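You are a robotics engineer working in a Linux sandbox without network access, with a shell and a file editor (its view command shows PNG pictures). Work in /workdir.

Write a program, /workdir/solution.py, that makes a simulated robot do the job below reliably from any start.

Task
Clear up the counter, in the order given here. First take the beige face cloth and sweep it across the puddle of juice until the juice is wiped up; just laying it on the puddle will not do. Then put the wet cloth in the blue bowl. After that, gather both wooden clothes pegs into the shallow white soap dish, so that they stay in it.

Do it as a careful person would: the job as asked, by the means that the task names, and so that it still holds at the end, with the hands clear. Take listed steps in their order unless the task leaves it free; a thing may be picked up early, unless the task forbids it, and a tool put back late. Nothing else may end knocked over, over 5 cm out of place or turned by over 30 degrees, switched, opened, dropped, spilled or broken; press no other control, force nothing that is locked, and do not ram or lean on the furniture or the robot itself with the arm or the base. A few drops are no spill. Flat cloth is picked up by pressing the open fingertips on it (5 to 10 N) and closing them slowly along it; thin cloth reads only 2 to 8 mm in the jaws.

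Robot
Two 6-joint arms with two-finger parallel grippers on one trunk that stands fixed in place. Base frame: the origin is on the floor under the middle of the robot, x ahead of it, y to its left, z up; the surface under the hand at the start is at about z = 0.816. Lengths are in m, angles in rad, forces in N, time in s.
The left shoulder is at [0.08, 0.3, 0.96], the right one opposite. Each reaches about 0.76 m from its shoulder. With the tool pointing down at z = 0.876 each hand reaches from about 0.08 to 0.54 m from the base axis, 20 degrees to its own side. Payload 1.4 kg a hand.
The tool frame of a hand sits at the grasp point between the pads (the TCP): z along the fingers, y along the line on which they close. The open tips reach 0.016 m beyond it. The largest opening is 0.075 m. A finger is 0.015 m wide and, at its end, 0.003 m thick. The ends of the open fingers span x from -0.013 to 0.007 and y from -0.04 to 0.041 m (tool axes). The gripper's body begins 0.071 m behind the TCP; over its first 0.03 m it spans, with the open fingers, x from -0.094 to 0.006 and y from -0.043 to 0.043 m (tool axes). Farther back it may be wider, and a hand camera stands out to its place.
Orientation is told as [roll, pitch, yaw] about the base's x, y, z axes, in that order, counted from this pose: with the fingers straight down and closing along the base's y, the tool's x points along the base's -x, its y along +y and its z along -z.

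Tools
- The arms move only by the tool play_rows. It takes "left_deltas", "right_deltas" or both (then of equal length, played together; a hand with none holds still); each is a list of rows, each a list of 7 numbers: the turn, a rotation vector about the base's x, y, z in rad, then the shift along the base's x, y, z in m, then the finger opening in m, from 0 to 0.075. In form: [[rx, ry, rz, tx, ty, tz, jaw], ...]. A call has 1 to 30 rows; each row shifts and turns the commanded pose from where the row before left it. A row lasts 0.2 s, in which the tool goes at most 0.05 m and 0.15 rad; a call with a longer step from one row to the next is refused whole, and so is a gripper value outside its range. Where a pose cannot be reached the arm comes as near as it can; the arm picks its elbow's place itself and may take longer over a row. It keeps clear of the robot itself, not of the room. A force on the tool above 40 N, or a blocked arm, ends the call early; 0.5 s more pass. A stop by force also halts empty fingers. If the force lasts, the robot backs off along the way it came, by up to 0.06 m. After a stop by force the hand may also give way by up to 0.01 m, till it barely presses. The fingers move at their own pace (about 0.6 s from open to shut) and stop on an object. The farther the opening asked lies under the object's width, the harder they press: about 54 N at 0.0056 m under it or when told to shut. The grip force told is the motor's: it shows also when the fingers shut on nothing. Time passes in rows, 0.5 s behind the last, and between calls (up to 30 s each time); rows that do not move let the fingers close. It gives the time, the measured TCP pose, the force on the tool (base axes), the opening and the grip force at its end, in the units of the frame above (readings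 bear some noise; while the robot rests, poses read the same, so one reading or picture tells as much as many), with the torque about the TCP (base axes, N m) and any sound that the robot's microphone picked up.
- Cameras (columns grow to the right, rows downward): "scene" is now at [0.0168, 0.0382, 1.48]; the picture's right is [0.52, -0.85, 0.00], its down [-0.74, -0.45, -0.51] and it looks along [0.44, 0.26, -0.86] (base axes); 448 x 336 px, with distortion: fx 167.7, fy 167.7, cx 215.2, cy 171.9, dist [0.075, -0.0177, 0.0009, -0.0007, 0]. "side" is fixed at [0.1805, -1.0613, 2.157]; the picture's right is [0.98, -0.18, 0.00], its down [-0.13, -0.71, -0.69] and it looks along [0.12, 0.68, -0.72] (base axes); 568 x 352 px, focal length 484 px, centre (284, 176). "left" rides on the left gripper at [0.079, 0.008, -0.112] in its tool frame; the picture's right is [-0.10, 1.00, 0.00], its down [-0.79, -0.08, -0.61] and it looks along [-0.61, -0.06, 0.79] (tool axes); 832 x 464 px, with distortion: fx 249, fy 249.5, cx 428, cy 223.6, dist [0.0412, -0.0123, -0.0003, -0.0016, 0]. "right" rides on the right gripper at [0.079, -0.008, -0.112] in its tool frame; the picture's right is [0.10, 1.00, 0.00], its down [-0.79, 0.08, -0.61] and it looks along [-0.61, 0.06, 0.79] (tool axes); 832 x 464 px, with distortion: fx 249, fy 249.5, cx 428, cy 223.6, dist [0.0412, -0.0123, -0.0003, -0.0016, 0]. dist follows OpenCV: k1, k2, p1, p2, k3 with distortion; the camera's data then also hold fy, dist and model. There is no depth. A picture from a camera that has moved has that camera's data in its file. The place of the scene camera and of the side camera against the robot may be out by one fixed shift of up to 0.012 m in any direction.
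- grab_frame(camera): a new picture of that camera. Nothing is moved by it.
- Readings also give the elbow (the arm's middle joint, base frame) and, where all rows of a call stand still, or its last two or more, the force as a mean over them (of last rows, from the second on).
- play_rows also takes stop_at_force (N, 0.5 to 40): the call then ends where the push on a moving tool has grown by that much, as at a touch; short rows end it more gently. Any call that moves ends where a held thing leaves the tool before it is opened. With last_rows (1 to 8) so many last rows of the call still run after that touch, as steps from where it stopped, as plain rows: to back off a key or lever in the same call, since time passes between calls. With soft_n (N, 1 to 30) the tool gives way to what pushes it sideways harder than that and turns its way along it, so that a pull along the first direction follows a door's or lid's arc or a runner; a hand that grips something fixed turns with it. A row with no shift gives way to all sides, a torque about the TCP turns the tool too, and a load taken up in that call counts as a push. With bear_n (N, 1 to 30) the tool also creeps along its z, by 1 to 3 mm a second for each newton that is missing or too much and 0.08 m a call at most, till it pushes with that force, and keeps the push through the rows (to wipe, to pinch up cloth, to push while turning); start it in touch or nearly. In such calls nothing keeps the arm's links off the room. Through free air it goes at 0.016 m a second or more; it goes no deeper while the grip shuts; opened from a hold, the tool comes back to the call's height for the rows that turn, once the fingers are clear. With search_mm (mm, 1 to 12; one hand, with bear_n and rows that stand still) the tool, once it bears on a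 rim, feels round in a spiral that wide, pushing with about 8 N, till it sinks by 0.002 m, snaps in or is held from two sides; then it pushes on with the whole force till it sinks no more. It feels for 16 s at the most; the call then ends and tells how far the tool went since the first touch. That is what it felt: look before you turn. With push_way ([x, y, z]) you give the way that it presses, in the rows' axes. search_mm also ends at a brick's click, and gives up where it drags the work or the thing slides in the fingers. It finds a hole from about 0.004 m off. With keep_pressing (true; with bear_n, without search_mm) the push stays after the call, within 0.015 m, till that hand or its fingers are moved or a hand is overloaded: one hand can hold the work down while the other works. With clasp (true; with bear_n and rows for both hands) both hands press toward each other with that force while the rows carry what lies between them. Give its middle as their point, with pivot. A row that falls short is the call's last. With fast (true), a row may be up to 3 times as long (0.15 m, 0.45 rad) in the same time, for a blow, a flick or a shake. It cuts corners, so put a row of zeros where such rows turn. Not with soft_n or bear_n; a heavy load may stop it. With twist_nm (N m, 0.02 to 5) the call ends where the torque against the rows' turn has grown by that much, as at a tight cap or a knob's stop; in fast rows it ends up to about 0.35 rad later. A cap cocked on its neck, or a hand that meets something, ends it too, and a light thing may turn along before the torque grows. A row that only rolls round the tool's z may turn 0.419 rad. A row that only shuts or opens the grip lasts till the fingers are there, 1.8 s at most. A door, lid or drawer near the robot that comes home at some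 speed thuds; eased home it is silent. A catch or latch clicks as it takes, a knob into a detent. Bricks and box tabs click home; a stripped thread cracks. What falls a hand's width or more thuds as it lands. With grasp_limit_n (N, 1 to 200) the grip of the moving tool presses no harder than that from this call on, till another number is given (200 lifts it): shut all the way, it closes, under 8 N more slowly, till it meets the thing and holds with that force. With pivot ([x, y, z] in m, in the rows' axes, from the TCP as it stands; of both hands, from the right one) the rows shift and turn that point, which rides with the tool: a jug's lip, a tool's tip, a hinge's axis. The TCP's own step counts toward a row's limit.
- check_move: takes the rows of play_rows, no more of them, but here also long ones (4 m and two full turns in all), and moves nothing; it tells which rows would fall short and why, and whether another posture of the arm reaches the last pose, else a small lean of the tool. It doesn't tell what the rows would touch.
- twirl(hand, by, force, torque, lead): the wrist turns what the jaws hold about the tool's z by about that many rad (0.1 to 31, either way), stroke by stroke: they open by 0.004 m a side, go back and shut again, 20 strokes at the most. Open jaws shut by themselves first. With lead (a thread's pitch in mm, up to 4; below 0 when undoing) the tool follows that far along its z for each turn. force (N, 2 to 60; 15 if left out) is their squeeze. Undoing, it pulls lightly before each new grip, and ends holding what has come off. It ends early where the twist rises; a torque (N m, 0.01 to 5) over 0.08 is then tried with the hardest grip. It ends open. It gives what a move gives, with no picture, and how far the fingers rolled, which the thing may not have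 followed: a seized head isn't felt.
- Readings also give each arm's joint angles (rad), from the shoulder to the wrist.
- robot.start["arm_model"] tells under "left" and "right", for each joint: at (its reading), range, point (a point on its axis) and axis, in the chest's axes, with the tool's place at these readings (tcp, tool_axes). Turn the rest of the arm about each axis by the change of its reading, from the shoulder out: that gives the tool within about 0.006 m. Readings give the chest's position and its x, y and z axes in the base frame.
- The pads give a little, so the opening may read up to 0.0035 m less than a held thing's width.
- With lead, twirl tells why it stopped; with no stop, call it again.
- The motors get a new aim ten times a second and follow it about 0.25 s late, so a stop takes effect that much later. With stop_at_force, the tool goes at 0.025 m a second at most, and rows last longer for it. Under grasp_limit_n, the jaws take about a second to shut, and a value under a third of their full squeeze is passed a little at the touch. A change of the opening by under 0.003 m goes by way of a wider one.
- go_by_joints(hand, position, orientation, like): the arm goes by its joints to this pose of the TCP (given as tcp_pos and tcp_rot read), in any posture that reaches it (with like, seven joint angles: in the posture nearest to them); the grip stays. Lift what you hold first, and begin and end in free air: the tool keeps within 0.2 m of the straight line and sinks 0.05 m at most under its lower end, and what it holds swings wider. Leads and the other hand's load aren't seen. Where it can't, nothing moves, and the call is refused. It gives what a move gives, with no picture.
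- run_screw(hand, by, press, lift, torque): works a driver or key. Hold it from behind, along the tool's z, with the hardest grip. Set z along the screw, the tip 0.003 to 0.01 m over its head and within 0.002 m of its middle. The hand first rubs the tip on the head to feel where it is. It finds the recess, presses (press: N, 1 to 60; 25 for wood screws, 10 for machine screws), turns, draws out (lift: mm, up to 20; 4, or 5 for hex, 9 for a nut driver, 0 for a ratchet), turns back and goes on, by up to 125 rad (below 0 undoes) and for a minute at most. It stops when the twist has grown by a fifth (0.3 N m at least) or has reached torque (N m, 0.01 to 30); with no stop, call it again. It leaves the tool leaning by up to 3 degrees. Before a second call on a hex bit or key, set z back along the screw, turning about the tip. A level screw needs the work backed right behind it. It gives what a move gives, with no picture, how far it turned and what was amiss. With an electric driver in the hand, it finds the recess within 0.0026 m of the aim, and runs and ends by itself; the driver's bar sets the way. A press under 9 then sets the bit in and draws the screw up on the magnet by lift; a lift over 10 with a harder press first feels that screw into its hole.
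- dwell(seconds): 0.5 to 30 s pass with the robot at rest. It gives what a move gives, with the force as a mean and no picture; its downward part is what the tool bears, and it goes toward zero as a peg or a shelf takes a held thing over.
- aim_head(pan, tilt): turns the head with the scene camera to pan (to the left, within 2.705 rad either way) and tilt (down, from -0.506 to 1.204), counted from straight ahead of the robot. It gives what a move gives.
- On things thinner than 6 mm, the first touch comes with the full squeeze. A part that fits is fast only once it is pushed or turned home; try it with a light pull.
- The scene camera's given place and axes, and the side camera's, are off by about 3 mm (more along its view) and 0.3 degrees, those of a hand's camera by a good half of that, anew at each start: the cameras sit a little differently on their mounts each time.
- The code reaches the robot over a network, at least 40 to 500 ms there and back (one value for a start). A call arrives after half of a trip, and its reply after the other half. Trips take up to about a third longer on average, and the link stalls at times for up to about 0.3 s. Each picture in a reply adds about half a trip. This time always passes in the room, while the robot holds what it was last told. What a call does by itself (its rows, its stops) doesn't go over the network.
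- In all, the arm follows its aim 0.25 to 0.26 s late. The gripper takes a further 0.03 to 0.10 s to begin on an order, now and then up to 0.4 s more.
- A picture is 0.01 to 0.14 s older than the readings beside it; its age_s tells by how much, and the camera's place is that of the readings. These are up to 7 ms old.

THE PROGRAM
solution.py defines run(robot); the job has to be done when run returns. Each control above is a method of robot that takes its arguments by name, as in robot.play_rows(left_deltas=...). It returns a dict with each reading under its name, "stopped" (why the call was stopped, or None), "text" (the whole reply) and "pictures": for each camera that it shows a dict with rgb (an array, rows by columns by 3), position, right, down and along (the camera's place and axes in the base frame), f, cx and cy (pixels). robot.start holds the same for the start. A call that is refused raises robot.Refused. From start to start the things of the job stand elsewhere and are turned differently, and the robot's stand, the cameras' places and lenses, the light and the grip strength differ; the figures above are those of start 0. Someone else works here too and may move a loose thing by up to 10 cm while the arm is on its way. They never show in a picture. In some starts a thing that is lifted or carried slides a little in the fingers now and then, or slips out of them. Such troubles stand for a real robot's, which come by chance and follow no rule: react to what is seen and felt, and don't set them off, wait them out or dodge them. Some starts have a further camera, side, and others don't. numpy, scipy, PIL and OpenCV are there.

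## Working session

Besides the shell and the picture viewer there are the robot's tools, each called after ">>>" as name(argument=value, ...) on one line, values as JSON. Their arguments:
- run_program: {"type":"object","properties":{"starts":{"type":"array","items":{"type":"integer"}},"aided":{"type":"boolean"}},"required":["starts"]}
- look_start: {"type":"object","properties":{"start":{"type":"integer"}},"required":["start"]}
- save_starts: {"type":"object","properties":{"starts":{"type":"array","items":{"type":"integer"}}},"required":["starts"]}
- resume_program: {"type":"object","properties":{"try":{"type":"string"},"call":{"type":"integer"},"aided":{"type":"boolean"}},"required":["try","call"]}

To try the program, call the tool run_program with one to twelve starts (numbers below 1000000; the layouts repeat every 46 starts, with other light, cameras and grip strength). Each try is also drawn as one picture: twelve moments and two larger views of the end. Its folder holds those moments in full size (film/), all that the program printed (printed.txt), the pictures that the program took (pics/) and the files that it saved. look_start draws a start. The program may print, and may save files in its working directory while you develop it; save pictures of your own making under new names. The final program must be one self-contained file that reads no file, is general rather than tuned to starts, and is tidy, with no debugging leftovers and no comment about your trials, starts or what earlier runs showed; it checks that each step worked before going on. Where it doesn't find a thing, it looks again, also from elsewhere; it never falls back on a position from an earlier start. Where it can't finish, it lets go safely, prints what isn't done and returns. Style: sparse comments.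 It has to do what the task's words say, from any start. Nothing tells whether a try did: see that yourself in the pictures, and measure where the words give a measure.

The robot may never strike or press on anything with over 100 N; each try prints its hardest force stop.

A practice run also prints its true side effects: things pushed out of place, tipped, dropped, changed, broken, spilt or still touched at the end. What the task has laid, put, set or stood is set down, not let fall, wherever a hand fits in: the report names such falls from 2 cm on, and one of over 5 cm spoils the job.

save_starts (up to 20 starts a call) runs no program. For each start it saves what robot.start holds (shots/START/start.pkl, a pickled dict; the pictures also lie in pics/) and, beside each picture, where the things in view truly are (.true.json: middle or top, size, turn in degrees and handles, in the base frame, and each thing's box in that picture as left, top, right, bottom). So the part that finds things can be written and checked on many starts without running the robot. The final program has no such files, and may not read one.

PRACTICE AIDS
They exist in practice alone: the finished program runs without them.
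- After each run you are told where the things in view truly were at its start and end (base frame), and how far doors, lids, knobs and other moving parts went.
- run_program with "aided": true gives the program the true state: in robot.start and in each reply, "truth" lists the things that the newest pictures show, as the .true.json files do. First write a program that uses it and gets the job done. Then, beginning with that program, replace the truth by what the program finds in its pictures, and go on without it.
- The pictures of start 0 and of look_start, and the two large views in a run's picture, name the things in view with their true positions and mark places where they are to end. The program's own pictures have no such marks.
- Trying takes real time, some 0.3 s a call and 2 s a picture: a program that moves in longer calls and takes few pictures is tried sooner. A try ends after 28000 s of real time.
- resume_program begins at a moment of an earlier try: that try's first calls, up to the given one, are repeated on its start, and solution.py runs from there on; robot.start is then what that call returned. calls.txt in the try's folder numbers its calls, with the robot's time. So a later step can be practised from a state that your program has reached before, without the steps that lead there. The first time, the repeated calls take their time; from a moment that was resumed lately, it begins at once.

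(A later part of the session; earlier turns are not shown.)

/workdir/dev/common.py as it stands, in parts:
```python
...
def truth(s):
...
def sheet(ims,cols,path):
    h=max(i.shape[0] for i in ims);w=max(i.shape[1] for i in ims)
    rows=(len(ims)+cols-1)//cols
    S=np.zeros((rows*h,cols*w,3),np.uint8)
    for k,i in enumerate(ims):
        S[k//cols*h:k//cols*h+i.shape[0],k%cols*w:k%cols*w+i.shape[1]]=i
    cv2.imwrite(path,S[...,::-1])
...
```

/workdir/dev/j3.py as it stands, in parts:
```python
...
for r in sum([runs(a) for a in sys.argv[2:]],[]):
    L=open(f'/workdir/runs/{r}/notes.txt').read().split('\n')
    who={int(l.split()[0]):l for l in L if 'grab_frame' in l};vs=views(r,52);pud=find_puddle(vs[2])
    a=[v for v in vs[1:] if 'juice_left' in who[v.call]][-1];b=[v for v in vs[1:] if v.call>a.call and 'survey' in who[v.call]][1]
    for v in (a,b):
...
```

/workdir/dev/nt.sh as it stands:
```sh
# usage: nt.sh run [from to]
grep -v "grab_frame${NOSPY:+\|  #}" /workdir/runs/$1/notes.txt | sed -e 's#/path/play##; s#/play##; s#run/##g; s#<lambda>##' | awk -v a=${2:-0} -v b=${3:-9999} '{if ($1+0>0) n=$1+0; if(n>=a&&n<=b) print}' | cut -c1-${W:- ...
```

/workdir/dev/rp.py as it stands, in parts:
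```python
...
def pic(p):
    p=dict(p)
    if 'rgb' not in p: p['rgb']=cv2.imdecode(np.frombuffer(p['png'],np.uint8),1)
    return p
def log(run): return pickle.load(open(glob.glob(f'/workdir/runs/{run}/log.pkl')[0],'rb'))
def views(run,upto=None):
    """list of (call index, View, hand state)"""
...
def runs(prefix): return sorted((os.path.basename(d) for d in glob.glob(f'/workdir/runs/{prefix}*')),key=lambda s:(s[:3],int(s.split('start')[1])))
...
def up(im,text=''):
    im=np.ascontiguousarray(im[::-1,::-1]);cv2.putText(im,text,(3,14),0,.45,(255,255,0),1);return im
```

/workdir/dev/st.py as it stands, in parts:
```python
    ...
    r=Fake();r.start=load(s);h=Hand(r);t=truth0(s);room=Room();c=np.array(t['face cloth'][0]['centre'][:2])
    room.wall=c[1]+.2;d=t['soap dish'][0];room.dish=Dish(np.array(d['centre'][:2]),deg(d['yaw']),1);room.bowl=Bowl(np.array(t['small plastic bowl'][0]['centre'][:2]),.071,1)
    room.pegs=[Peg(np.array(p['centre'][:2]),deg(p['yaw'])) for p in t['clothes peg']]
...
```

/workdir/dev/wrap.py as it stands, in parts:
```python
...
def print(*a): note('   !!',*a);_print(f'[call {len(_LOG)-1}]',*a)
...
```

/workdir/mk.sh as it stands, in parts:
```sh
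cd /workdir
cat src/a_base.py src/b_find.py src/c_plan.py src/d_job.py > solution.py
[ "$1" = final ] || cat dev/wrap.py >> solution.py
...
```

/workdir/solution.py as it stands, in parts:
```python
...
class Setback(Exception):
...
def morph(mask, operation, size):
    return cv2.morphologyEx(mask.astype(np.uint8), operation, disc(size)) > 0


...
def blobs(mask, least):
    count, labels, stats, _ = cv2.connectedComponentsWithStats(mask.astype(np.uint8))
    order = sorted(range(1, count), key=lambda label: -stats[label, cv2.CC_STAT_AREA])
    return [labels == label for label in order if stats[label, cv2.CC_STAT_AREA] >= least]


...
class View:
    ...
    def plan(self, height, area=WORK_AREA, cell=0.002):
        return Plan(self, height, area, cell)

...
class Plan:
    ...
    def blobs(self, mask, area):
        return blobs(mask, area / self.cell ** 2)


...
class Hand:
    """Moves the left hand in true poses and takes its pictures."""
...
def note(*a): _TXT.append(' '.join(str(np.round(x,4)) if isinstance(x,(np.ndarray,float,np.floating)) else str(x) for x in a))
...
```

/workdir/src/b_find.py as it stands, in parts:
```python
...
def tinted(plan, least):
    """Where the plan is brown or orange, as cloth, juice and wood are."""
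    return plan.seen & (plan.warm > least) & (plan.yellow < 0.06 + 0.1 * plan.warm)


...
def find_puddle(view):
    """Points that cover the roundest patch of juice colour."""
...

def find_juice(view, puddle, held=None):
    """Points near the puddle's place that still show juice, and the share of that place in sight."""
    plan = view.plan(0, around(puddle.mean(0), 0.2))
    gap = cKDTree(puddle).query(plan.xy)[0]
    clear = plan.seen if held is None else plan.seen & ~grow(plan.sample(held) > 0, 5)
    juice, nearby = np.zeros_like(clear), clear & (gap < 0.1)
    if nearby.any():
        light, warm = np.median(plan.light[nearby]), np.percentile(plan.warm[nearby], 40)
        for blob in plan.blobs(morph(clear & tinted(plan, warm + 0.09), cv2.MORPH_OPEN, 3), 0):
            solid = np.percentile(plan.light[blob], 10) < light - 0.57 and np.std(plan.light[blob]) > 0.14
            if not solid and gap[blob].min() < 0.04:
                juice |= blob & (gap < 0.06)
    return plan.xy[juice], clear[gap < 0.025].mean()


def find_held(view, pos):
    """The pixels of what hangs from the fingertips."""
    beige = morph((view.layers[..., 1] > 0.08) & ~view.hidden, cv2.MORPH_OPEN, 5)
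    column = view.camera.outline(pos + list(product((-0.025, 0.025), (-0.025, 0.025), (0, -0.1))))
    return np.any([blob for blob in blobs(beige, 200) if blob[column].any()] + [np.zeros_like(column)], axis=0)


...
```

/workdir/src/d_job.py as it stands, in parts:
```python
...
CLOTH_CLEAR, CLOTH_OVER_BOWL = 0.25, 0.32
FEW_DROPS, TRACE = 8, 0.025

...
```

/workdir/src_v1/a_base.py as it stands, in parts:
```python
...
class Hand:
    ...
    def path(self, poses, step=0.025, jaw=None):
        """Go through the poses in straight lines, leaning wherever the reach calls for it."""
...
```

View /workdir/dev/a.png

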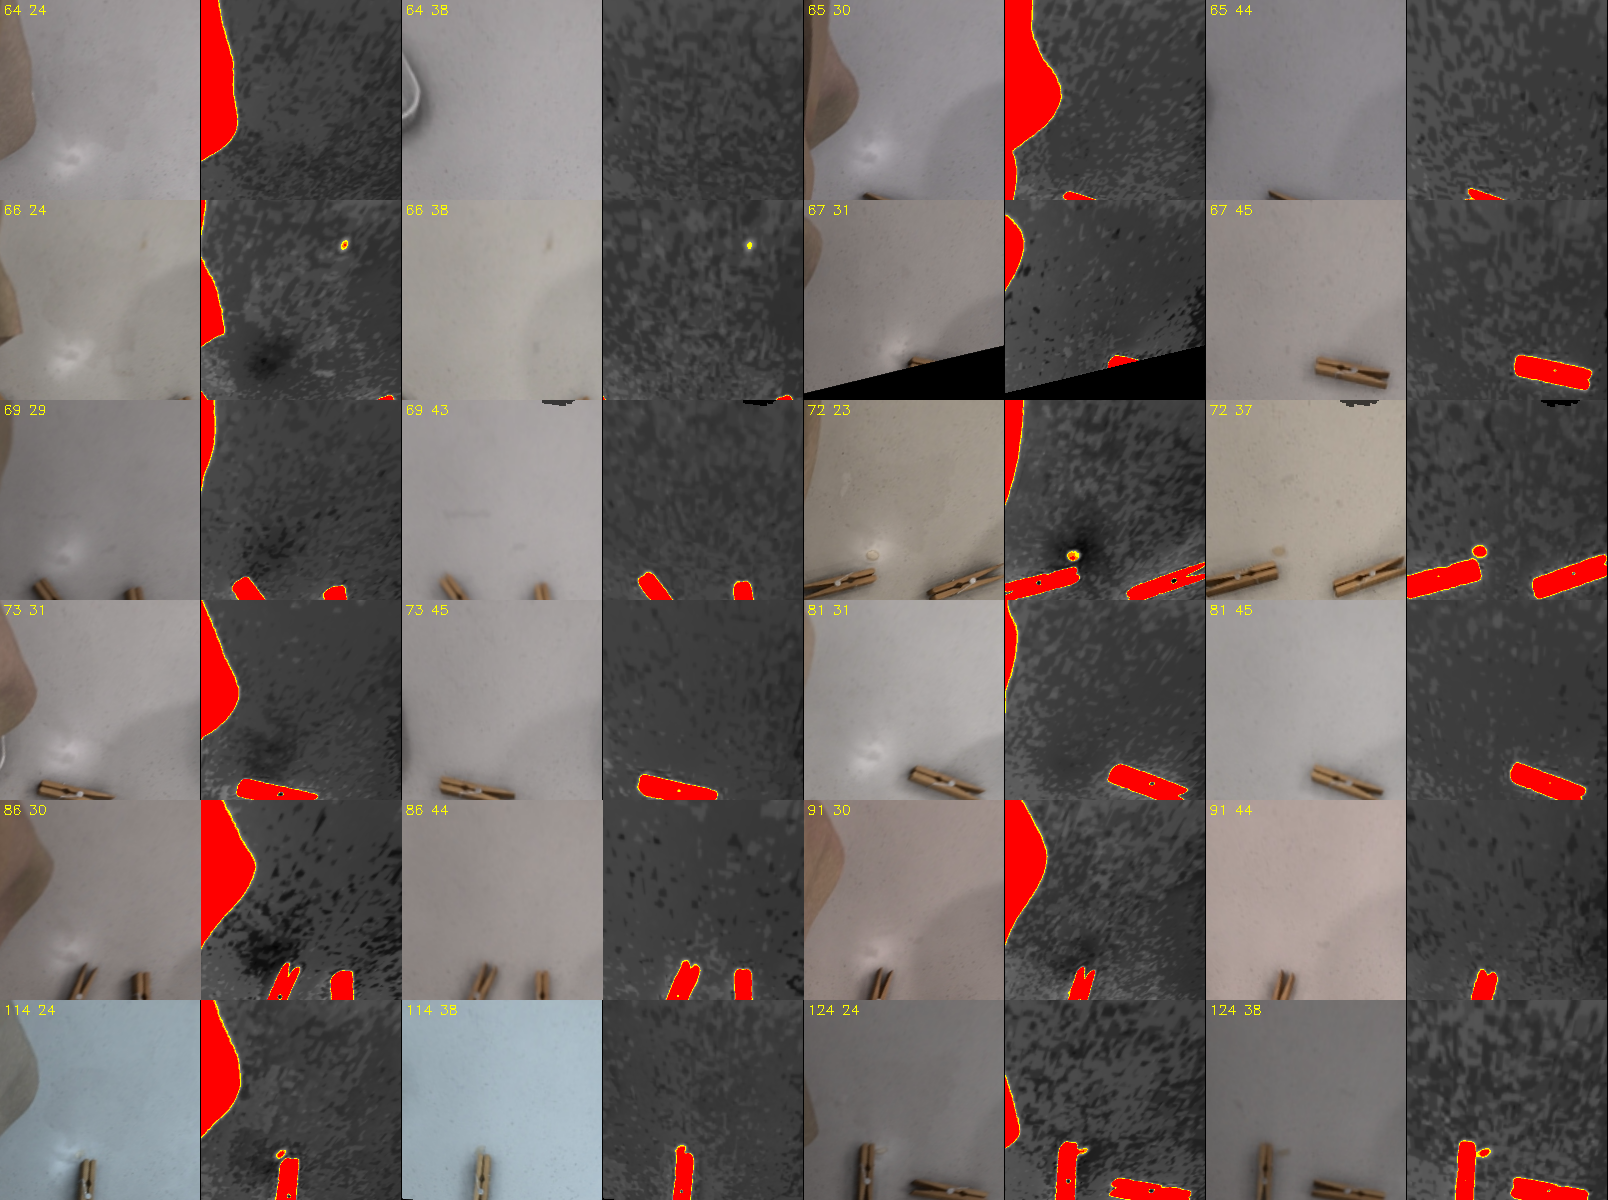

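```bash
cd /workdir/dev; cat > j4.py <<'E'
from rp import *
import inspect
src=open('/workdir/src/b_find.py').read();a=src.index('def find_juice');b=src.index('def find_held')
exec(src[a:b].replace('find_juice','fj2').replace('warm + 0.09','warm + 0.06'))
for r in sum([runs(a) for a in sys.argv[1:]],[]):
    L=open(f'/workdir/runs/{r}/notes.txt').read().split('\n')
    who={int(l.split()[0]):l for l in L if 'grab_frame' in l};vs=views(r);pud=find_puddle(vs[2]);out=[];on=False
    for v in vs[1:]:
        w=who[v.call];on|='juice_left' in w
        if on and ('juice_left' in w or 'survey' in w):
            h=find_held(v,v.pos) if 'juice_left' in w else None
            p,s=find_juice(v,pud,h);q,_=fj2(v,pud,h)
            if h is not None or s>.8: out.append(('A' if h is not None else '')+f'{len(p)}>{len(q)}')
    print(r[9:],*out)
E
python3 j4.py 015 016 > /tmp/j4a & python3 j4.py 017 014 > /tmp/j4b; wait; cat /tmp/j4a /tmp/j4b
```

```text
46 A0>0 0>0 0>0 0>0 0>0 0>0 0>0 0>0 0>0
47 A0>0 A0>0 0>0 A0>0 A0>0 0>0 A0>0 A0>0 0>0 A0>0 A0>0 0>0 0>0 0>0
48 A0>0 0>0 0>0 0>0
51 A30>57 A0>0 0>0 0>0 0>0
54 A0>0 0>0 0>0 0>0
55 A21>31 A0>0 0>0 0>0 0>0 0>0 0>0 0>0
56 A15>36 A0>0 0>0 0>0 0>0
57 A0>0 0>0 0>0 0>0 0>0 0>0 0>0 0>0
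59 A0>12 10>16 A0>10 8>19 A0>0 A10>19 A0>0 A0>0 0>0 A0>0 A0>0 0>0 0>0 0>0
60 A0>0 0>0 0>0 0>0
62 A0>0 0>0 0>0 0>0 0>0
63 A0>0 0>0 0>0 0>0
47 A0>0 A0>0 0>0
68 A269>300 A0>0 0>0
71 A0>0 0>0
79 A0>0 0>0
83 A0>0 0>0
89 A0>0 35>49 A0>0 0>0 0>0
64 A0>0 0>0 0>0 0>0 0>0
65 A173>213 A0>0 0>0 0>0 0>0
66 A0>8 0>0 0>0 0>0
67 A22>45 A0>0 A0>0 0>0 0>0 0>0
69 A12>24 A0>0 0>0 0>0 0>0 0>0
72 A0>18 24>32 22>37 22>32
73 A0>8 A282>329 A0>0 0>0 0>0 0>0
81 A136>223 A0>0 0>0 0>0 0>0
86 A254>318 A0>0 0>0 0>0 0>0
91 A29>53 A0>0 0>0 0>0 0>0
114 A0>12 0>0 0>0 0>0 0>0
124 A0>0 8>17 8>0 11>18
49 A51>60 A0>0 0>0 0>0 0>0 0>0 0>0 0>0 0>0 0>0 0>0 0>0 0>0
52 A0>0 A0>0 0>0 0>0 0>0 0>0 0>0 0>0 0>0
53 A0>0 0>0 0>0 0>0 0>0 0>0
58 A0>0 0>0 0>0 0>0 0>0 0>0 0>0 0>0 0>0 0>0 0>0
61 A0>0 0>0 0>0 0>0 0>0 0>0
70 A294>386 A19>22 A0>0 0>0 0>0 0>0 0>0 0>0 0>0 0>0
```

```bash
cd /workdir; python3 - <<'E'
def sub(f,a,b):
    s=open(f).read();assert s.count(a)==1,(f,a,s.count(a));open(f,'w').write(s.replace(a,b))
B='src/b_find.py';C='src/c_plan.py';D='src/d_job.py'
sub(B,'''        for blob in plan.blobs(morph(clear & tinted(plan, warm + 0.09), cv2.MORPH_OPEN, 3), 0):
''','''        stains = [morph(clear & tinted(plan, warm + least), cv2.MORPH_OPEN, 3) for least in (0.06, 0.12)]
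        for blob in blobs(stains[0], 1) + blobs(stains[1], 1):
''')
sub(D,'8, 0.025','8, 0.04')
E
cat > dev/slip.py <<'E'
# test hook: lose the load once, at a stage chosen by the layout
_SC=%s
_play=Hand.play
_state={'done':False}
def _hp(s,rows):
    st=[x.name for x in _tb.extract_stack()]
    if 'sc' not in _state:
        t=[x for x in s.robot.start['truth'] if 'bowl' in x['name']][0]['centre']
        _state['sc']=_SC[min(_SC,key=lambda k:abs(k[0]-t[0])+abs(k[1]-t[1]))];_state['n']=0
    fn,nth,frac=_state['sc']
    if not _state['done'] and fn in st and s.jaw==0 and s.opening>.0012 and len(rows)>2:
        _state['n']+=1
        if _state['n']==nth:
            _state['done']=True;k=max(1,int(len(rows)*frac));_play(s,rows[:k])
            note('   !! HOOK drop in',fn,nth,s.pos)
            _play(s,[[0]*6+[.035]]*3);_play(s,[[0]*6+[0]]*2)
            s.target,s.target_rot=s.pos,s.read_rot
            raise Setback('hook: the held thing left the tool')
    _play(s,rows)
Hand.play=_hp
E
cat > dev/mkslip.py <<'E'
import sys
sys.path.insert(0,'/workdir/dev')
from common import truth
sc={}
for a in sys.argv[1:]:
    s,fn,n,f=a.split(':');sc[tuple(truth(int(s)%46)['small plastic bowl'][0]['centre'][:2])]=(fn,int(n),float(f))
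open('/workdir/solution.py','a').write(open('/workdir/dev/slip.py').read()%repr(sc))
E
sh mk.sh; python3 dev/mkslip.py 50:pinch:2:0.7 74:sweep:1:0.8 75:sweep:3:0.5 76:juice_left:1:0.9 77:dip:2:0.5 80:dip:2:0.8 82:lay_peg:1:0.3 88:lay_peg:1:0.9 90:pick_peg:1:0.9; tail -22 solution.py | head -5
```

```text
1134 solution.py
    finally:
        _pk.dump(_LOG,open('log.pkl','wb'));open('notes.txt','w').write('\n'.join(_TXT)+'\n')
# test hook: lose the load once, at a stage chosen by the layout
_SC={(0.519, 0.01): ('pinch', 2, 0.7), (0.541, 0.011): ('sweep', 1, 0.8), (0.529, -0.053): ('sweep', 3, 0.5), (0.484, 0.054): ('juice_left', 1, 0.9), (0.509, 0.035): ('dip', 2, 0.5), (0.487, -0.036): ('dip', 2, 0.8), (0.543, 0.017): ('lay_peg', 1, 0.3), (0.499, -0.098): ('lay_peg', 1, 0.9), (0.456, 0.024): ('pick_peg', 1, 0.9)}
_play=Hand.play
```

>>> run_program(starts=[50,74,75,76,77,80,82,88,90], aided=true)

```text
start 50: the program ran to its end; ended at 294 s after 112 calls; force stops 0; side effects: none; picture: runs/018_start50/film.png
truly, at the start (base frame, m): face cloth middle [0.715, 0.278, 0.82]; small plastic bowl middle [0.519, 0.01, 0.852], turned 179.0 degrees; clothes peg middle [0.42, 0.303, 0.821], turned 99.0 degrees; soap dish middle [0.524, 0.421, 0.828], turned 178.0 degrees; clothes peg middle [0.39, -0.021, 0.821], turned -55.0 degrees; top towel drawer middle [0.543, 0.194, 0.657], slid to 0.0 (shut 0.0, open 0.4); nail brush middle [0.68, 0.08, 0.833], turned -5.0 degrees; sponge middle [0.68, -0.03, 0.832]; left cupboard door middle [0.359, -0.291, 0.443], turned to 0.0 degrees (shut 0.0, open 95.0)
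truly, at the end (base frame, m): face cloth middle [0.509, 0.007, 0.857]; small plastic bowl middle [0.519, 0.01, 0.852], turned 179.0 degrees; clothes peg middle [0.533, 0.449, 0.831], turned 171.0 degrees; soap dish middle [0.524, 0.424, 0.828], turned 178.0 degrees; clothes peg middle [0.517, 0.418, 0.83], turned -10.0 degrees; sponge middle [0.68, -0.03, 0.832]; nail brush middle [0.68, 0.08, 0.833], turned -5.0 degrees; left cupboard door middle [0.359, -0.291, 0.443], turned to 0.0 degrees (shut 0.0, open 95.0)
truly, parts that move: top towel drawer slides from 0 (shut) to 400 (open) mm: 0 at the start, 0 to 0 on the way, 0 at the end; left cupboard door turns from 0 (shut) to 95 (open) degrees: 0 at the start, 0 to 0 on the way, 0 at the end; shower gel bottle flip lid turns from 0 (shut) to 150 (open) degrees: -0 at the start, -0 to -0 on the way, -0 at the end; conditioner bottle flip lid turns from 0 (shut) to 150 (open) degrees: -0 at the start, -0 to -0 on the way, -0 at the end; cream cleaner flip lid turns from 0 (shut) to 150 (open) degrees: -0 at the start, -0 to -0 on the way, -0 at the end; second towel drawer slides from 0 (shut) to 400 (open) mm: 0 at the start, 0 to 0 on the way, 0 at the end
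[call 18] Setback: hook: the held thing left the tool
[call 85] Setback: the fingers shut without the peg

start 74: the program ran to its end; ended at 286 s after 121 calls; force stops 0; side effects: none; picture: runs/018_start74/film.png
truly, at the start (base frame, m): face cloth middle [0.765, 0.378, 0.82]; small plastic bowl middle [0.541, 0.011, 0.852], turned -104.0 degrees; clothes peg middle [0.428, 0.429, 0.821], turned -121.0 degrees; soap dish middle [0.531, 0.468, 0.828], turned -178.0 degrees; clothes peg middle [0.453, 0.187, 0.821], turned -94.0 degrees; top towel drawer middle [0.593, 0.294, 0.657], slid to 0.0 (shut 0.0, open 0.4); nail brush middle [0.73, 0.18, 0.833], turned -5.0 degrees; sponge middle [0.73, 0.07, 0.832]
truly, at the end (base frame, m): face cloth middle [0.535, 0.022, 0.852]; small plastic bowl middle [0.541, 0.011, 0.852], turned -104.0 degrees; clothes peg middle [0.534, 0.456, 0.83], turned -178.0 degrees; soap dish middle [0.531, 0.468, 0.828], turned -177.0 degrees; clothes peg middle [0.527, 0.484, 0.83], turned 1.0 degrees; nail brush middle [0.73, 0.18, 0.833], turned -5.0 degrees
truly, parts that move: top towel drawer slides from 0 (shut) to 400 (open) mm: 0 at the start, 0 to 0 on the way, 0 at the end; shower gel bottle flip lid turns from 0 (shut) to 150 (open) degrees: -0 at the start, -0 to -0 on the way, -0 at the end; conditioner bottle flip lid turns from 0 (shut) to 150 (open) degrees: -0 at the start, -0 to -0 on the way, -0 at the end; cream cleaner flip lid turns from 0 (shut) to 150 (open) degrees: -0 at the start, -0 to -0 on the way, -0 at the end; second towel drawer slides from 0 (shut) to 400 (open) mm: 0 at the start, 0 to 0 on the way, 0 at the end
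[call 19] Setback: hook: the held thing left the tool
[call 92] Setback: the fingers shut without the peg

start 75: the program ran to its end; ended at 415 s after 178 calls; force stops 0; side effects: none; picture: runs/018_start75/film.png
truly, at the start (base frame, m): face cloth middle [0.765, 0.328, 0.82]; small plastic bowl middle [0.529, -0.053, 0.852], turned -150.0 degrees; clothes peg middle [0.397, 0.27, 0.821], turned 87.0 degrees; soap dish middle [0.44, 0.408, 0.828], turned -39.0 degrees; clothes peg middle [0.446, 0.176, 0.821], turned -94.0 degrees; top towel drawer middle [0.593, 0.244, 0.657], slid to 0.0 (shut 0.0, open 0.4); nail brush middle [0.73, 0.13, 0.833], turned -5.0 degrees; sponge middle [0.73, 0.02, 0.832]; left cupboard door middle [0.409, -0.241, 0.443], turned to 0.0 degrees (shut 0.0, open 95.0)
truly, at the end (base frame, m): face cloth middle [0.52, -0.049, 0.847]; small plastic bowl middle [0.529, -0.053, 0.852], turned -150.0 degrees; clothes peg middle [0.439, 0.399, 0.83], turned 153.0 degrees; soap dish middle [0.44, 0.408, 0.828], turned -39.0 degrees; clothes peg middle [0.394, 0.177, 0.821], turned -71.0 degrees; nail brush middle [0.73, 0.13, 0.833], turned -5.0 degrees; left cupboard door middle [0.409, -0.241, 0.443], turned to 0.0 degrees (shut 0.0, open 95.0)
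truly, parts that move: top towel drawer slides from 0 (shut) to 400 (open) mm: 0 at the start, 0 to 0 on the way, 0 at the end; left cupboard door turns from 0 (shut) to 95 (open) degrees: 0 at the start, 0 to 0 on the way, 0 at the end; shower gel bottle flip lid turns from 0 (shut) to 150 (open) degrees: -0 at the start, -0 to -0 on the way, -0 at the end; conditioner bottle flip lid turns from 0 (shut) to 150 (open) degrees: -0 at the start, -0 to -0 on the way, -0 at the end; cream cleaner flip lid turns from 0 (shut) to 150 (open) degrees: -0 at the start, -0 to -0 on the way, -0 at the end; second towel drawer slides from 0 (shut) to 400 (open) mm: 0 at the start, 0 to 0 on the way, 0 at the end; spray bottle trigger turns from 0 (shut) to 20 (open) degrees: -0 at the start, -0 to -0 on the way, -0 at the end
[call 21] Setback: hook: the held thing left the tool
[call 63] Setback: a peg is not where it was
[call 72] Setback: a peg is not where it was
[call 81] Setback: a peg is not where it was
[call 90] Setback: a peg is not where it was
[call 99] Setback: a peg is not where it was
[call 108] Setback: a peg is not where it was
[call 143] Setback: the dish can't be made out under the peg
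[call 178] Not done: the pegs are not both in the dish

start 76: the program ran to its end; ended at 245 s after 99 calls; force stops 0; side effects: none; picture: runs/018_start76/film.png
truly, at the start (base frame, m): face cloth middle [0.765, 0.378, 0.82]; small plastic bowl middle [0.484, 0.054, 0.852], turned 92.0 degrees; clothes peg middle [0.454, 0.314, 0.821], turned -171.0 degrees; soap dish middle [0.449, 0.436, 0.828], turned 87.0 degrees; clothes peg middle [0.482, 0.199, 0.821], turned 100.0 degrees; top towel drawer middle [0.593, 0.294, 0.657], slid to 0.0 (shut 0.0, open 0.4); nail brush middle [0.73, 0.18, 0.833], turned -5.0 degrees; sponge middle [0.73, 0.07, 0.832]
truly, at the end (base frame, m): face cloth middle [0.5, 0.436, 0.841]; small plastic bowl middle [0.484, 0.054, 0.852], turned 92.0 degrees; clothes peg middle [0.454, 0.314, 0.821], turned -171.0 degrees; soap dish middle [0.449, 0.436, 0.828], turned 87.0 degrees; clothes peg middle [0.486, 0.179, 0.821], turned 103.0 degrees; nail brush middle [0.73, 0.18, 0.833], turned -5.0 degrees; sponge middle [0.73, 0.07, 0.832]; top towel drawer middle [0.593, 0.294, 0.657], slid to 0.0 (shut 0.0, open 0.4)
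truly, parts that move: top towel drawer slides from 0 (shut) to 400 (open) mm: 0 at the start, 0 to 0 on the way, 0 at the end; shower gel bottle flip lid turns from 0 (shut) to 150 (open) degrees: -0 at the start, -0 to -0 on the way, -0 at the end; conditioner bottle flip lid turns from 0 (shut) to 150 (open) degrees: -0 at the start, -0 to -0 on the way, -0 at the end; cream cleaner flip lid turns from 0 (shut) to 150 (open) degrees: -0 at the start, -0 to -0 on the way, -0 at the end; second towel drawer slides from 0 (shut) to 400 (open) mm: 0 at the start, 0 to 0 on the way, 0 at the end
[call 25] Setback: hook: the held thing left the tool
[call 35] Setback: the cloth is not where it was
[call 46] Setback: the cloth is not where it was
[call 57] Setback: the cloth is not where it was
[call 68] Setback: the cloth is not where it was
[call 79] Setback: the cloth is not where it was
[call 90] Setback: the cloth is not where it was
[call 99] Not done: the cloth is not in the bowl
[call 99] Not done: the pegs are not both in the dish

start 77: the program ran to its end; ended at 345 s after 153 calls; force stops 0; side effects: none; picture: runs/018_start77/film.png
truly, at the start (base frame, m): face cloth middle [0.765, 0.378, 0.82]; small plastic bowl middle [0.509, 0.035, 0.852], turned -3.0 degrees; clothes peg middle [0.387, 0.355, 0.821], turned 95.0 degrees; soap dish middle [0.573, 0.427, 0.828], turned 106.0 degrees; clothes peg middle [0.498, 0.157, 0.821], turned 162.0 degrees; top towel drawer middle [0.593, 0.294, 0.657], slid to 0.0 (shut 0.0, open 0.4); nail brush middle [0.73, 0.18, 0.833], turned -5.0 degrees; sponge middle [0.73, 0.07, 0.832]
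truly, at the end (base frame, m): face cloth middle [0.498, 0.044, 0.852]; small plastic bowl middle [0.509, 0.031, 0.852], turned -2.0 degrees; clothes peg middle [0.565, 0.427, 0.83], turned 91.0 degrees; soap dish middle [0.573, 0.427, 0.828], turned 106.0 degrees; clothes peg middle [0.496, 0.151, 0.821], turned 178.0 degrees; nail brush middle [0.73, 0.18, 0.833], turned -5.0 degrees; sponge middle [0.73, 0.07, 0.832]
truly, parts that move: top towel drawer slides from 0 (shut) to 400 (open) mm: 0 at the start, 0 to 0 on the way, 0 at the end; shower gel bottle flip lid turns from 0 (shut) to 150 (open) degrees: -0 at the start, -0 to -0 on the way, -0 at the end; cream cleaner flip lid turns from 0 (shut) to 150 (open) degrees: -0 at the start, -0 to -0 on the way, -0 at the end; conditioner bottle flip lid turns from 0 (shut) to 150 (open) degrees: -0 at the start, -0 to -0 on the way, -0 at the end; second towel drawer slides from 0 (shut) to 400 (open) mm: 0 at the start, 0 to 0 on the way, 0 at the end; spray bottle trigger turns from 0 (shut) to 20 (open) degrees: -0 at the start, -0 to -0 on the way, -0 at the end
[call 28] Setback: hook: the held thing left the tool
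[call 70] Setback: a peg is not where it was
[call 101] Setback: a peg is not where it was
[call 110] Setback: a peg is not where it was
[call 119] Setback: a peg is not where it was
[call 128] Setback: a peg is not where it was
[call 137] Setback: a peg is not where it was
[call 146] Setback: a peg is not where it was
[call 153] Not done: the pegs are not both in the dish

start 80: the program ran to its end; ended at 347 s after 138 calls; force stops 0; side effects: soap dish was pushed out of place; picture: runs/018_start80/film.png
truly, at the start (base frame, m): face cloth middle [0.765, 0.328, 0.82]; small plastic bowl middle [0.487, -0.036, 0.852], turned 52.0 degrees; clothes peg middle [0.527, 0.322, 0.821], turned -10.0 degrees; soap dish middle [0.553, 0.413, 0.828], turned -94.0 degrees; clothes peg middle [0.423, 0.283, 0.821], turned 11.0 degrees; top towel drawer middle [0.593, 0.244, 0.657], slid to 0.0 (shut 0.0, open 0.4); nail brush middle [0.73, 0.13, 0.833], turned -5.0 degrees; sponge middle [0.73, 0.02, 0.832]; left cupboard door middle [0.409, -0.241, 0.443], turned to 0.0 degrees (shut 0.0, open 95.0)
truly, at the end (base frame, m): face cloth middle [0.494, -0.039, 0.851]; small plastic bowl middle [0.488, -0.038, 0.852], turned 51.0 degrees; clothes peg middle [0.525, 0.349, 0.822], turned 0.0 degrees; soap dish middle [0.517, 0.392, 0.835], turned -47.0 degrees; clothes peg middle [0.504, 0.404, 0.836], turned -46.0 degrees; nail brush middle [0.73, 0.13, 0.833], turned -5.0 degrees; sponge middle [0.73, 0.02, 0.832]; top towel drawer middle [0.593, 0.244, 0.657], slid to 0.0 (shut 0.0, open 0.4); left cupboard door middle [0.409, -0.241, 0.443], turned to 0.0 degrees (shut 0.0, open 95.0)
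truly, parts that move: top towel drawer slides from 0 (shut) to 400 (open) mm: 0 at the start, 0 to 0 on the way, 0 at the end; left cupboard door turns from 0 (shut) to 95 (open) degrees: 0 at the start, 0 to 0 on the way, 0 at the end; shower gel bottle flip lid turns from 0 (shut) to 150 (open) degrees: -0 at the start, -0 to -0 on the way, -0 at the end; second towel drawer slides from 0 (shut) to 400 (open) mm: 0 at the start, 0 to 0 on the way, 0 at the end; conditioner bottle flip lid turns from 0 (shut) to 150 (open) degrees: -0 at the start, -0 to -0 on the way, -0 at the end; cream cleaner flip lid turns from 0 (shut) to 150 (open) degrees: -0 at the start, -0 to -0 on the way, -0 at the end; spray bottle trigger turns from 0 (shut) to 20 (open) degrees: -0 at the start, -0 to -0 on the way, -0 at the end
[call 35] Setback: hook: the held thing left the tool
[call 122] Setback: the dish is not in sight

start 82: the program ran to its end; ended at 199 s after 99 calls; force stops 0; side effects: none; picture: runs/018_start82/film.png
truly, at the start (base frame, m): face cloth middle [0.765, 0.328, 0.82]; small plastic bowl middle [0.543, 0.017, 0.852], turned -167.0 degrees; clothes peg middle [0.428, 0.322, 0.821], turned -174.0 degrees; soap dish middle [0.475, 0.463, 0.828], turned -31.0 degrees; clothes peg middle [0.439, 0.195, 0.821], turned 66.0 degrees; top towel drawer middle [0.593, 0.244, 0.657], slid to 0.0 (shut 0.0, open 0.4); nail brush middle [0.73, 0.13, 0.833], turned -5.0 degrees; sponge middle [0.73, 0.02, 0.832]; left cupboard door middle [0.409, -0.241, 0.443], turned to 0.0 degrees (shut 0.0, open 95.0)
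truly, at the end (base frame, m): face cloth middle [0.54, 0.039, 0.854]; small plastic bowl middle [0.543, 0.017, 0.852], turned -167.0 degrees; clothes peg middle [0.472, 0.455, 0.83], turned 159.0 degrees; soap dish middle [0.475, 0.466, 0.828], turned -32.0 degrees; clothes peg middle [0.476, 0.485, 0.83], turned -21.0 degrees; nail brush middle [0.73, 0.13, 0.833], turned -5.0 degrees; left cupboard door middle [0.409, -0.241, 0.443], turned to 0.0 degrees (shut 0.0, open 95.0)
truly, parts that move: top towel drawer slides from 0 (shut) to 400 (open) mm: 0 at the start, 0 to 0 on the way, 0 at the end; left cupboard door turns from 0 (shut) to 95 (open) degrees: 0 at the start, 0 to 0 on the way, 0 at the end; shower gel bottle flip lid turns from 0 (shut) to 150 (open) degrees: -0 at the start, -0 to -0 on the way, -0 at the end; conditioner bottle flip lid turns from 0 (shut) to 150 (open) degrees: -0 at the start, -0 to -0 on the way, -0 at the end; cream cleaner flip lid turns from 0 (shut) to 150 (open) degrees: -0 at the start, -0 to -0 on the way, -0 at the end; second towel drawer slides from 0 (shut) to 400 (open) mm: 0 at the start, 0 to 0 on the way, 0 at the end; spray bottle trigger turns from 0 (shut) to 20 (open) degrees: -0 at the start, -0 to -0 on the way, -0 at the end
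[call 50] Setback: hook: the held thing left the tool

start 88: the program ran to its end; ended at 185 s after 79 calls; force stops 0; side effects: none; picture: runs/018_start88/film.png
truly, at the start (base frame, m): face cloth middle [0.765, 0.278, 0.82]; small plastic bowl middle [0.499, -0.098, 0.852], turned -133.0 degrees; clothes peg middle [0.453, 0.222, 0.821], turned -77.0 degrees; soap dish middle [0.473, 0.38, 0.828], turned -24.0 degrees; clothes peg middle [0.46, 0.06, 0.821], turned 31.0 degrees; top towel drawer middle [0.593, 0.194, 0.657], slid to 0.0 (shut 0.0, open 0.4); nail brush middle [0.73, 0.08, 0.833], turned -5.0 degrees; sponge middle [0.73, -0.03, 0.832]; left cupboard door middle [0.409, -0.291, 0.443], turned to 0.0 degrees (shut 0.0, open 95.0)
truly, at the end (base frame, m): face cloth middle [0.508, -0.106, 0.849]; small plastic bowl middle [0.499, -0.098, 0.852], turned -133.0 degrees; clothes peg middle [0.471, 0.395, 0.83], turned -13.0 degrees; soap dish middle [0.473, 0.38, 0.828], turned -24.0 degrees; clothes peg middle [0.475, 0.362, 0.832], turned -13.0 degrees; sponge middle [0.73, -0.03, 0.832]; nail brush middle [0.73, 0.08, 0.833], turned -5.0 degrees; left cupboard door middle [0.409, -0.291, 0.443], turned to 0.0 degrees (shut 0.0, open 95.0)
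truly, parts that move: top towel drawer slides from 0 (shut) to 400 (open) mm: 0 at the start, 0 to 0 on the way, 0 at the end; left cupboard door turns from 0 (shut) to 95 (open) degrees: 0 at the start, 0 to 0 on the way, 0 at the end; shower gel bottle flip lid turns from 0 (shut) to 150 (open) degrees: -0 at the start, -0 to -0 on the way, -0 at the end; conditioner bottle flip lid turns from 0 (shut) to 150 (open) degrees: -0 at the start, -0 to -0 on the way, -0 at the end; cream cleaner flip lid turns from 0 (shut) to 150 (open) degrees: -0 at the start, -0 to -0 on the way, -0 at the end; second towel drawer slides from 0 (shut) to 400 (open) mm: 0 at the start, 0 to 0 on the way, 0 at the end
[call 53] Setback: hook: the held thing left the tool

start 90: the program ran to its end; ended at 211 s after 92 calls; force stops 0; side effects: none; picture: runs/018_start90/film.png
truly, at the start (base frame, m): face cloth middle [0.765, 0.328, 0.82]; small plastic bowl middle [0.456, 0.024, 0.852], turned -176.0 degrees; clothes peg middle [0.462, 0.307, 0.821], turned 96.0 degrees; soap dish middle [0.511, 0.445, 0.828], turned 150.0 degrees; clothes peg middle [0.442, 0.156, 0.821], turned -49.0 degrees; top towel drawer middle [0.593, 0.244, 0.657], slid to 0.0 (shut 0.0, open 0.4); nail brush middle [0.73, 0.13, 0.833], turned -5.0 degrees; sponge middle [0.73, 0.02, 0.832]; left cupboard door middle [0.409, -0.241, 0.443], turned to 0.0 degrees (shut 0.0, open 95.0)
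truly, at the end (base frame, m): face cloth middle [0.454, 0.027, 0.848]; small plastic bowl middle [0.456, 0.024, 0.852], turned -176.0 degrees; clothes peg middle [0.513, 0.469, 0.83], turned 166.0 degrees; soap dish middle [0.512, 0.446, 0.828], turned 150.0 degrees; clothes peg middle [0.504, 0.442, 0.83], turned -12.0 degrees; nail brush middle [0.73, 0.13, 0.833], turned -5.0 degrees; left cupboard door middle [0.409, -0.241, 0.443], turned to 0.0 degrees (shut 0.0, open 95.0)
truly, parts that move: top towel drawer slides from 0 (shut) to 400 (open) mm: 0 at the start, 0 to 0 on the way, 0 at the end; left cupboard door turns from 0 (shut) to 95 (open) degrees: 0 at the start, 0 to 0 on the way, 0 at the end; shower gel bottle flip lid turns from 0 (shut) to 150 (open) degrees: -0 at the start, -0 to -0 on the way, -0 at the end; conditioner bottle flip lid turns from 0 (shut) to 150 (open) degrees: -0 at the start, -0 to -0 on the way, -0 at the end; cream cleaner flip lid turns from 0 (shut) to 150 (open) degrees: -0 at the start, -0 to -0 on the way, -0 at the end; second towel drawer slides from 0 (shut) to 400 (open) mm: 0 at the start, 0 to 0 on the way, 0 at the end
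[call 46] Setback: hook: the held thing left the tool
```

```bash
cd /workdir/dev; W=190 sh nt.sh 018_start75 55 64 | grep -v "juice\|bowl \["; W=190 sh nt.sh 018_start75 108 145 | grep -v "juice\|find_bowl"| cut -c1-150; W=190 sh nt.sh 018_start77 62 71 | grep -v "juice\|find_bowl"; cat > raw.py <<'E'
# raw.py scale cols run:call ...
from rp import *
ims=[];k=float(sys.argv[1])
for a in sys.argv[3:]:
    r,*cs=a.split(':');L=log(r)
    for c in cs:
        im=pic(L[int(c)][2]['pictures']['left'])['rgb'];ims.append(up(cv2.resize(im,None,fx=k,fy=k,interpolation=cv2.INTER_AREA),f'{r[9:]} {c}'))
sheet(ims,int(sys.argv[2]),'a.png')
E
python3 raw.py .75 3 018_start75:63:72 018_start77:70:101 018_start76:35:27
```

```text
55 139.2 stow/set_jaw/_hp [0.4969, -0.0464, 0.8706] [ -1. -25. -32.] F [2.8, -2.2, 1.2] jaw 0.0315 0.1 
56 141.6 move/follow/_hp [0.494, -0.0443, 0.9642] [ -2. -33. -32.] F [0.8, 1.0, -2.2] jaw 0.0312 0.1 
57 145.1 travel/follow/_hp [0.3031, 0.2155, 1.0309] [-0. -9.  3.] F [4.5, -2.8, 3.2] jaw 0.0312 0.0 
58 146.0 look_from/set_jaw/_hp [0.301, 0.216, 1.0305] [-0. -8.  4.] F [1.0, -1.3, 0.2] jaw 0.0 34.5 
   # find_dish [0.438, 0.408, 2.443, 0.725]
   # find_pegs [[0.398, 0.272, 1.521], [0.413, 0.175, 1.909]]
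60 150.9 travel/follow/_hp [0.3686, 0.1979, 1.0707] [ -1. -19.   4.] F [0.8, 1.0, 0.4] jaw 0.0 34.5 
   # find_dish [0.442, 0.406, 2.443, 0.795]
   # find_pegs [[0.4, 0.271, 1.517], [0.414, 0.174, 1.898]]
62 159.1 travel/follow/_hp [0.3933, 0.1766, 0.8729] [  1.   3. -66.] F [0.7, 0.1, 1.8] jaw 0.0401 0.1 
   # find_pegs []
   !! Setback: a peg is not where it was
64 160.3 let_go/set_jaw/_hp [0.3921, 0.1765, 0.8711] [  1.   3. -66.] F [0.6, 0.9, 2.2] jaw 0.0549 0.1 
109 267.1 let_go/set_jaw/_hp [0.3795, 0.2723, 0.8723] [  1.   3. -89.] F [0.6, -1.0, 1.8] jaw 0.0551 0.0 
110 269.1 move/follow/_hp [0.3788, 0.2731, 0.9414] [ -1.   3. -89.] F [-2.4, -0.7, -2.6] jaw 0.0551 0.1 
111 273.3 travel/follow/_hp [0.3026, 0.2185, 1.0292] [ 0. -9.  4.] F [2.4, 0.8, 0.1] jaw 0.0551 0.0 
112 274.6 look_from/set_jaw/_hp [0.3018, 0.2171, 1.0291] [-0. -9.  4.] F [2.7, 0.9, 0.8] jaw 0.0002 33.7 
   # find_dish [0.44, 0.406, 2.443, 0.757]
   # find_pegs [[0.398, 0.27, 1.515], [0.413, 0.173, 1.903]]
114 278.9 travel/follow/_hp [0.3666, 0.2004, 1.0687] [ -1. -18.   4.] F [-5.2, 3.4, -5.5] jaw 0.0002 34.0 
   # find_dish [0.442, 0.406, 2.443, 0.798]
   # find_pegs [[0.4, 0.27, 1.514], [0.415, 0.173, 1.897]]
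   = survey in_bowl 1.0 wiped True dish [0.442, 0.406, 2.443, 0.798] bowl [0.526, -0.048, 0.071, 0.5] loose [[0.398, 0.27, 1.515], [0.413, 0.173, 1.90
116 286.3 travel/follow/_hp [0.3963, 0.1743, 0.8708] [  1.   3. -66.] F [0.3, -0.3, 2.5] jaw 0.0401 0.1 
   # find_pegs [[0.408, 0.173, 1.889]]
118 287.8 move/follow/_hp [0.3906, 0.1761, 0.8414] [  1.   3. -66.] F [-0.3, 0.7, 1.7] jaw 0.0401 0.2 
119 288.8 settle/shift/_hp [0.3995, 0.174, 0.8454] [  1.   3. -67.] F [-3.2, 1.7, 0.2] jaw 0.0401 0.2 
120 289.6 settle/shift/_hp [0.4063, 0.1763, 0.848] [  1.   3. -67.] F [-7.5, 2.5, 0.6] jaw 0.0401 0.1 
121 291.0 press/shift/_hp [0.4084, 0.1753, 0.832] [  1.   3. -67.] F [3.0, -0.7, 5.4] jaw 0.0401 0.0 
122 292.6 pick_peg/set_jaw/_hp [0.4035, 0.1742, 0.8318] [  0.   3. -67.] F [-1.0, -0.6, 4.5] jaw 0.0114 49.7 
123 294.3 pick_peg/shift/_hp [0.4025, 0.1757, 0.865] [ -1.   3. -66.] F [-0.1, -0.7, -1.6] jaw 0.0114 50.0 
124 297.9 travel/follow/_hp [0.4171, 0.3929, 0.8709] [  1.   3. -23.] F [2.3, 0.4, 1.7] jaw 0.0114 50.2 
   # find_dish None
126 302.3 travel/follow/_hp [0.3031, 0.2186, 1.028] [-0. -9.  4.] F [4.2, 0.2, 1.1] jaw 0.0114 50.2 
   # find_dish [0.44, 0.406, 2.443, 0.744]
128 308.4 travel/follow/_hp [0.4155, 0.3913, 0.8731] [  1.   3. -22.] F [-1.9, -0.5, 1.1] jaw 0.0114 50.4 
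   # find_dish None
130 312.7 travel/follow/_hp [0.3046, 0.2195, 1.0291] [-0. -9.  4.] F [2.0, 1.0, -0.2] jaw 0.0114 50.1 
   # find_dish [0.44, 0.406, 2.443, 0.751]
132 319.0 travel/follow/_hp [0.4134, 0.3945, 0.8691] [  1.   3. -22.] F [-2.3, -0.6, 0.5] jaw 0.0114 50.0 
   # find_dish None
134 323.4 travel/follow/_hp [0.3062, 0.2189, 1.0304] [-0. -9.  4.] F [3.8, 0.2, 2.3] jaw 0.0114 50.4 
   # find_dish [0.44, 0.406, 2.443, 0.739]
136 329.8 travel/follow/_hp [0.4153, 0.3945, 0.8733] [  1.   3. -22.] F [1.0, -0.7, 1.9] jaw 0.0114 50.0 
   # find_dish None
138 334.2 travel/follow/_hp [0.3028, 0.2197, 1.0289] [-0. -8.  4.] F [6.3, -0.7, 3.8] jaw 0.0114 49.7 
   # find_dish [0.44, 0.406, 2.443, 0.738]
140 340.4 travel/follow/_hp [0.4141, 0.395, 0.874] [  1.   3. -22.] F [3.0, 0.7, 0.9] jaw 0.0114 50.2 
   # find_dish None
142 345.0 travel/follow/_hp [0.3035, 0.2198, 1.0327] [-0. -8.  4.] F [2.4, 0.8, 1.8] jaw 0.0114 49.4 
   # find_dish [0.44, 0.406, 2.443, 0.751]
   !! Setback: the dish can't be made out under the peg
144 352.2 travel/follow/_hp [0.3904, 0.1768, 0.8317] [  1.   3. -66.] F [0.4, -0.1, 5.3] jaw 0.0114 50.2 
145 353.2 let_go/set_jaw/_hp [0.3945, 0.1776, 0.8321] [  2.   3. -66.] F [3.8, -1.5, 4.4] jaw 0.0259 0.1 
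62 150.7 stow/set_jaw/_hp [0.5021, 0.0532, 0.8852] [ -1. -21. -30.] F [-3.4, 3.3, -0.5] jaw 0.0341 0.1 
63 153.0 move/follow/_hp [0.5002, 0.0531, 0.9859] [ -1. -26. -31.] F [6.3, -2.3, 2.7] jaw 0.0341 0.0 
64 155.5 travel/follow/_hp [0.3242, 0.2152, 1.0429] [ -1. -12.  -1.] F [3.1, -2.2, 1.6] jaw 0.0341 0.0 
65 156.5 look_from/set_jaw/_hp [0.3228, 0.2169, 1.0419] [ -1. -12.  -1.] F [1.2, -1.4, 0.6] jaw 0.0 37.8 
   # find_dish [0.57, 0.428, 1.815, 0.699]
   # find_pegs [[0.388, 0.358, 1.645], [0.493, 0.154, 3.124]]
67 160.9 travel/follow/_hp [0.3889, 0.198, 1.0835] [ -1. -22.  -1.] F [1.3, 0.5, 0.8] jaw 0.0 37.6 
   # find_dish [0.574, 0.428, 1.815, 0.736]
   # find_pegs [[0.494, 0.152, 3.101]]
   = survey in_bowl 1.0 wiped True dish [0.574, 0.428, 1.815, 0.736] bowl [0.508, 0.038, 0.071, 0.529] loose [[0.388, 0.358, 1.645], [0.493, 0.154, 3.124]] laid []
69 167.4 travel/follow/_hp [0.492, 0.153, 0.8949] [-18.  -1.  -1.] F [1.3, 0.0, 1.9] jaw 0.0401 0.1 
   # find_pegs []
   !! Setback: a peg is not where it was
71 168.6 let_go/set_jaw/_hp [0.4917, 0.153, 0.8935] [-17.  -1.  -1.] F [0.8, 0.6, 1.6] jaw 0.0547 0.0 Traceback (most recent call last):
  File "/workdir/dev/raw.py", line 7, in <module>
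    im=pic(L[int(c)][2]['pictures']['left'])['rgb'];ims.append(up(cv2.resize(im,None,fx=k,fy=k,interpolation=cv2.INTER_AREA),f'{r[9:]} {c}'))
           ~~~~~~~~~~~~~~~~~~~~~~~~^^^^^^^^
KeyError: 'left'
```

```bash
cd /workdir/dev; grep grab_frame ../runs/018_start76/notes.txt | sed -n 5,10p;  python3 raw.py .75 3 018_start75:63:72:125 018_start77:70:101 018_start76:35
```

```text
29 grab_frame {'camera': 'left'} _c/survey/look_from/look
31 grab_frame {'camera': 'left'} _c/survey/look_from/look
33 grab_frame {'camera': 'left'} _c/survey/look_from/look
35 grab_frame {'camera': 'left'} work/use_cloth/pinch_on_counter/look
40 grab_frame {'camera': 'left'} _c/survey/look_from/look
42 grab_frame {'camera': 'left'} _c/survey/look_from/look
```

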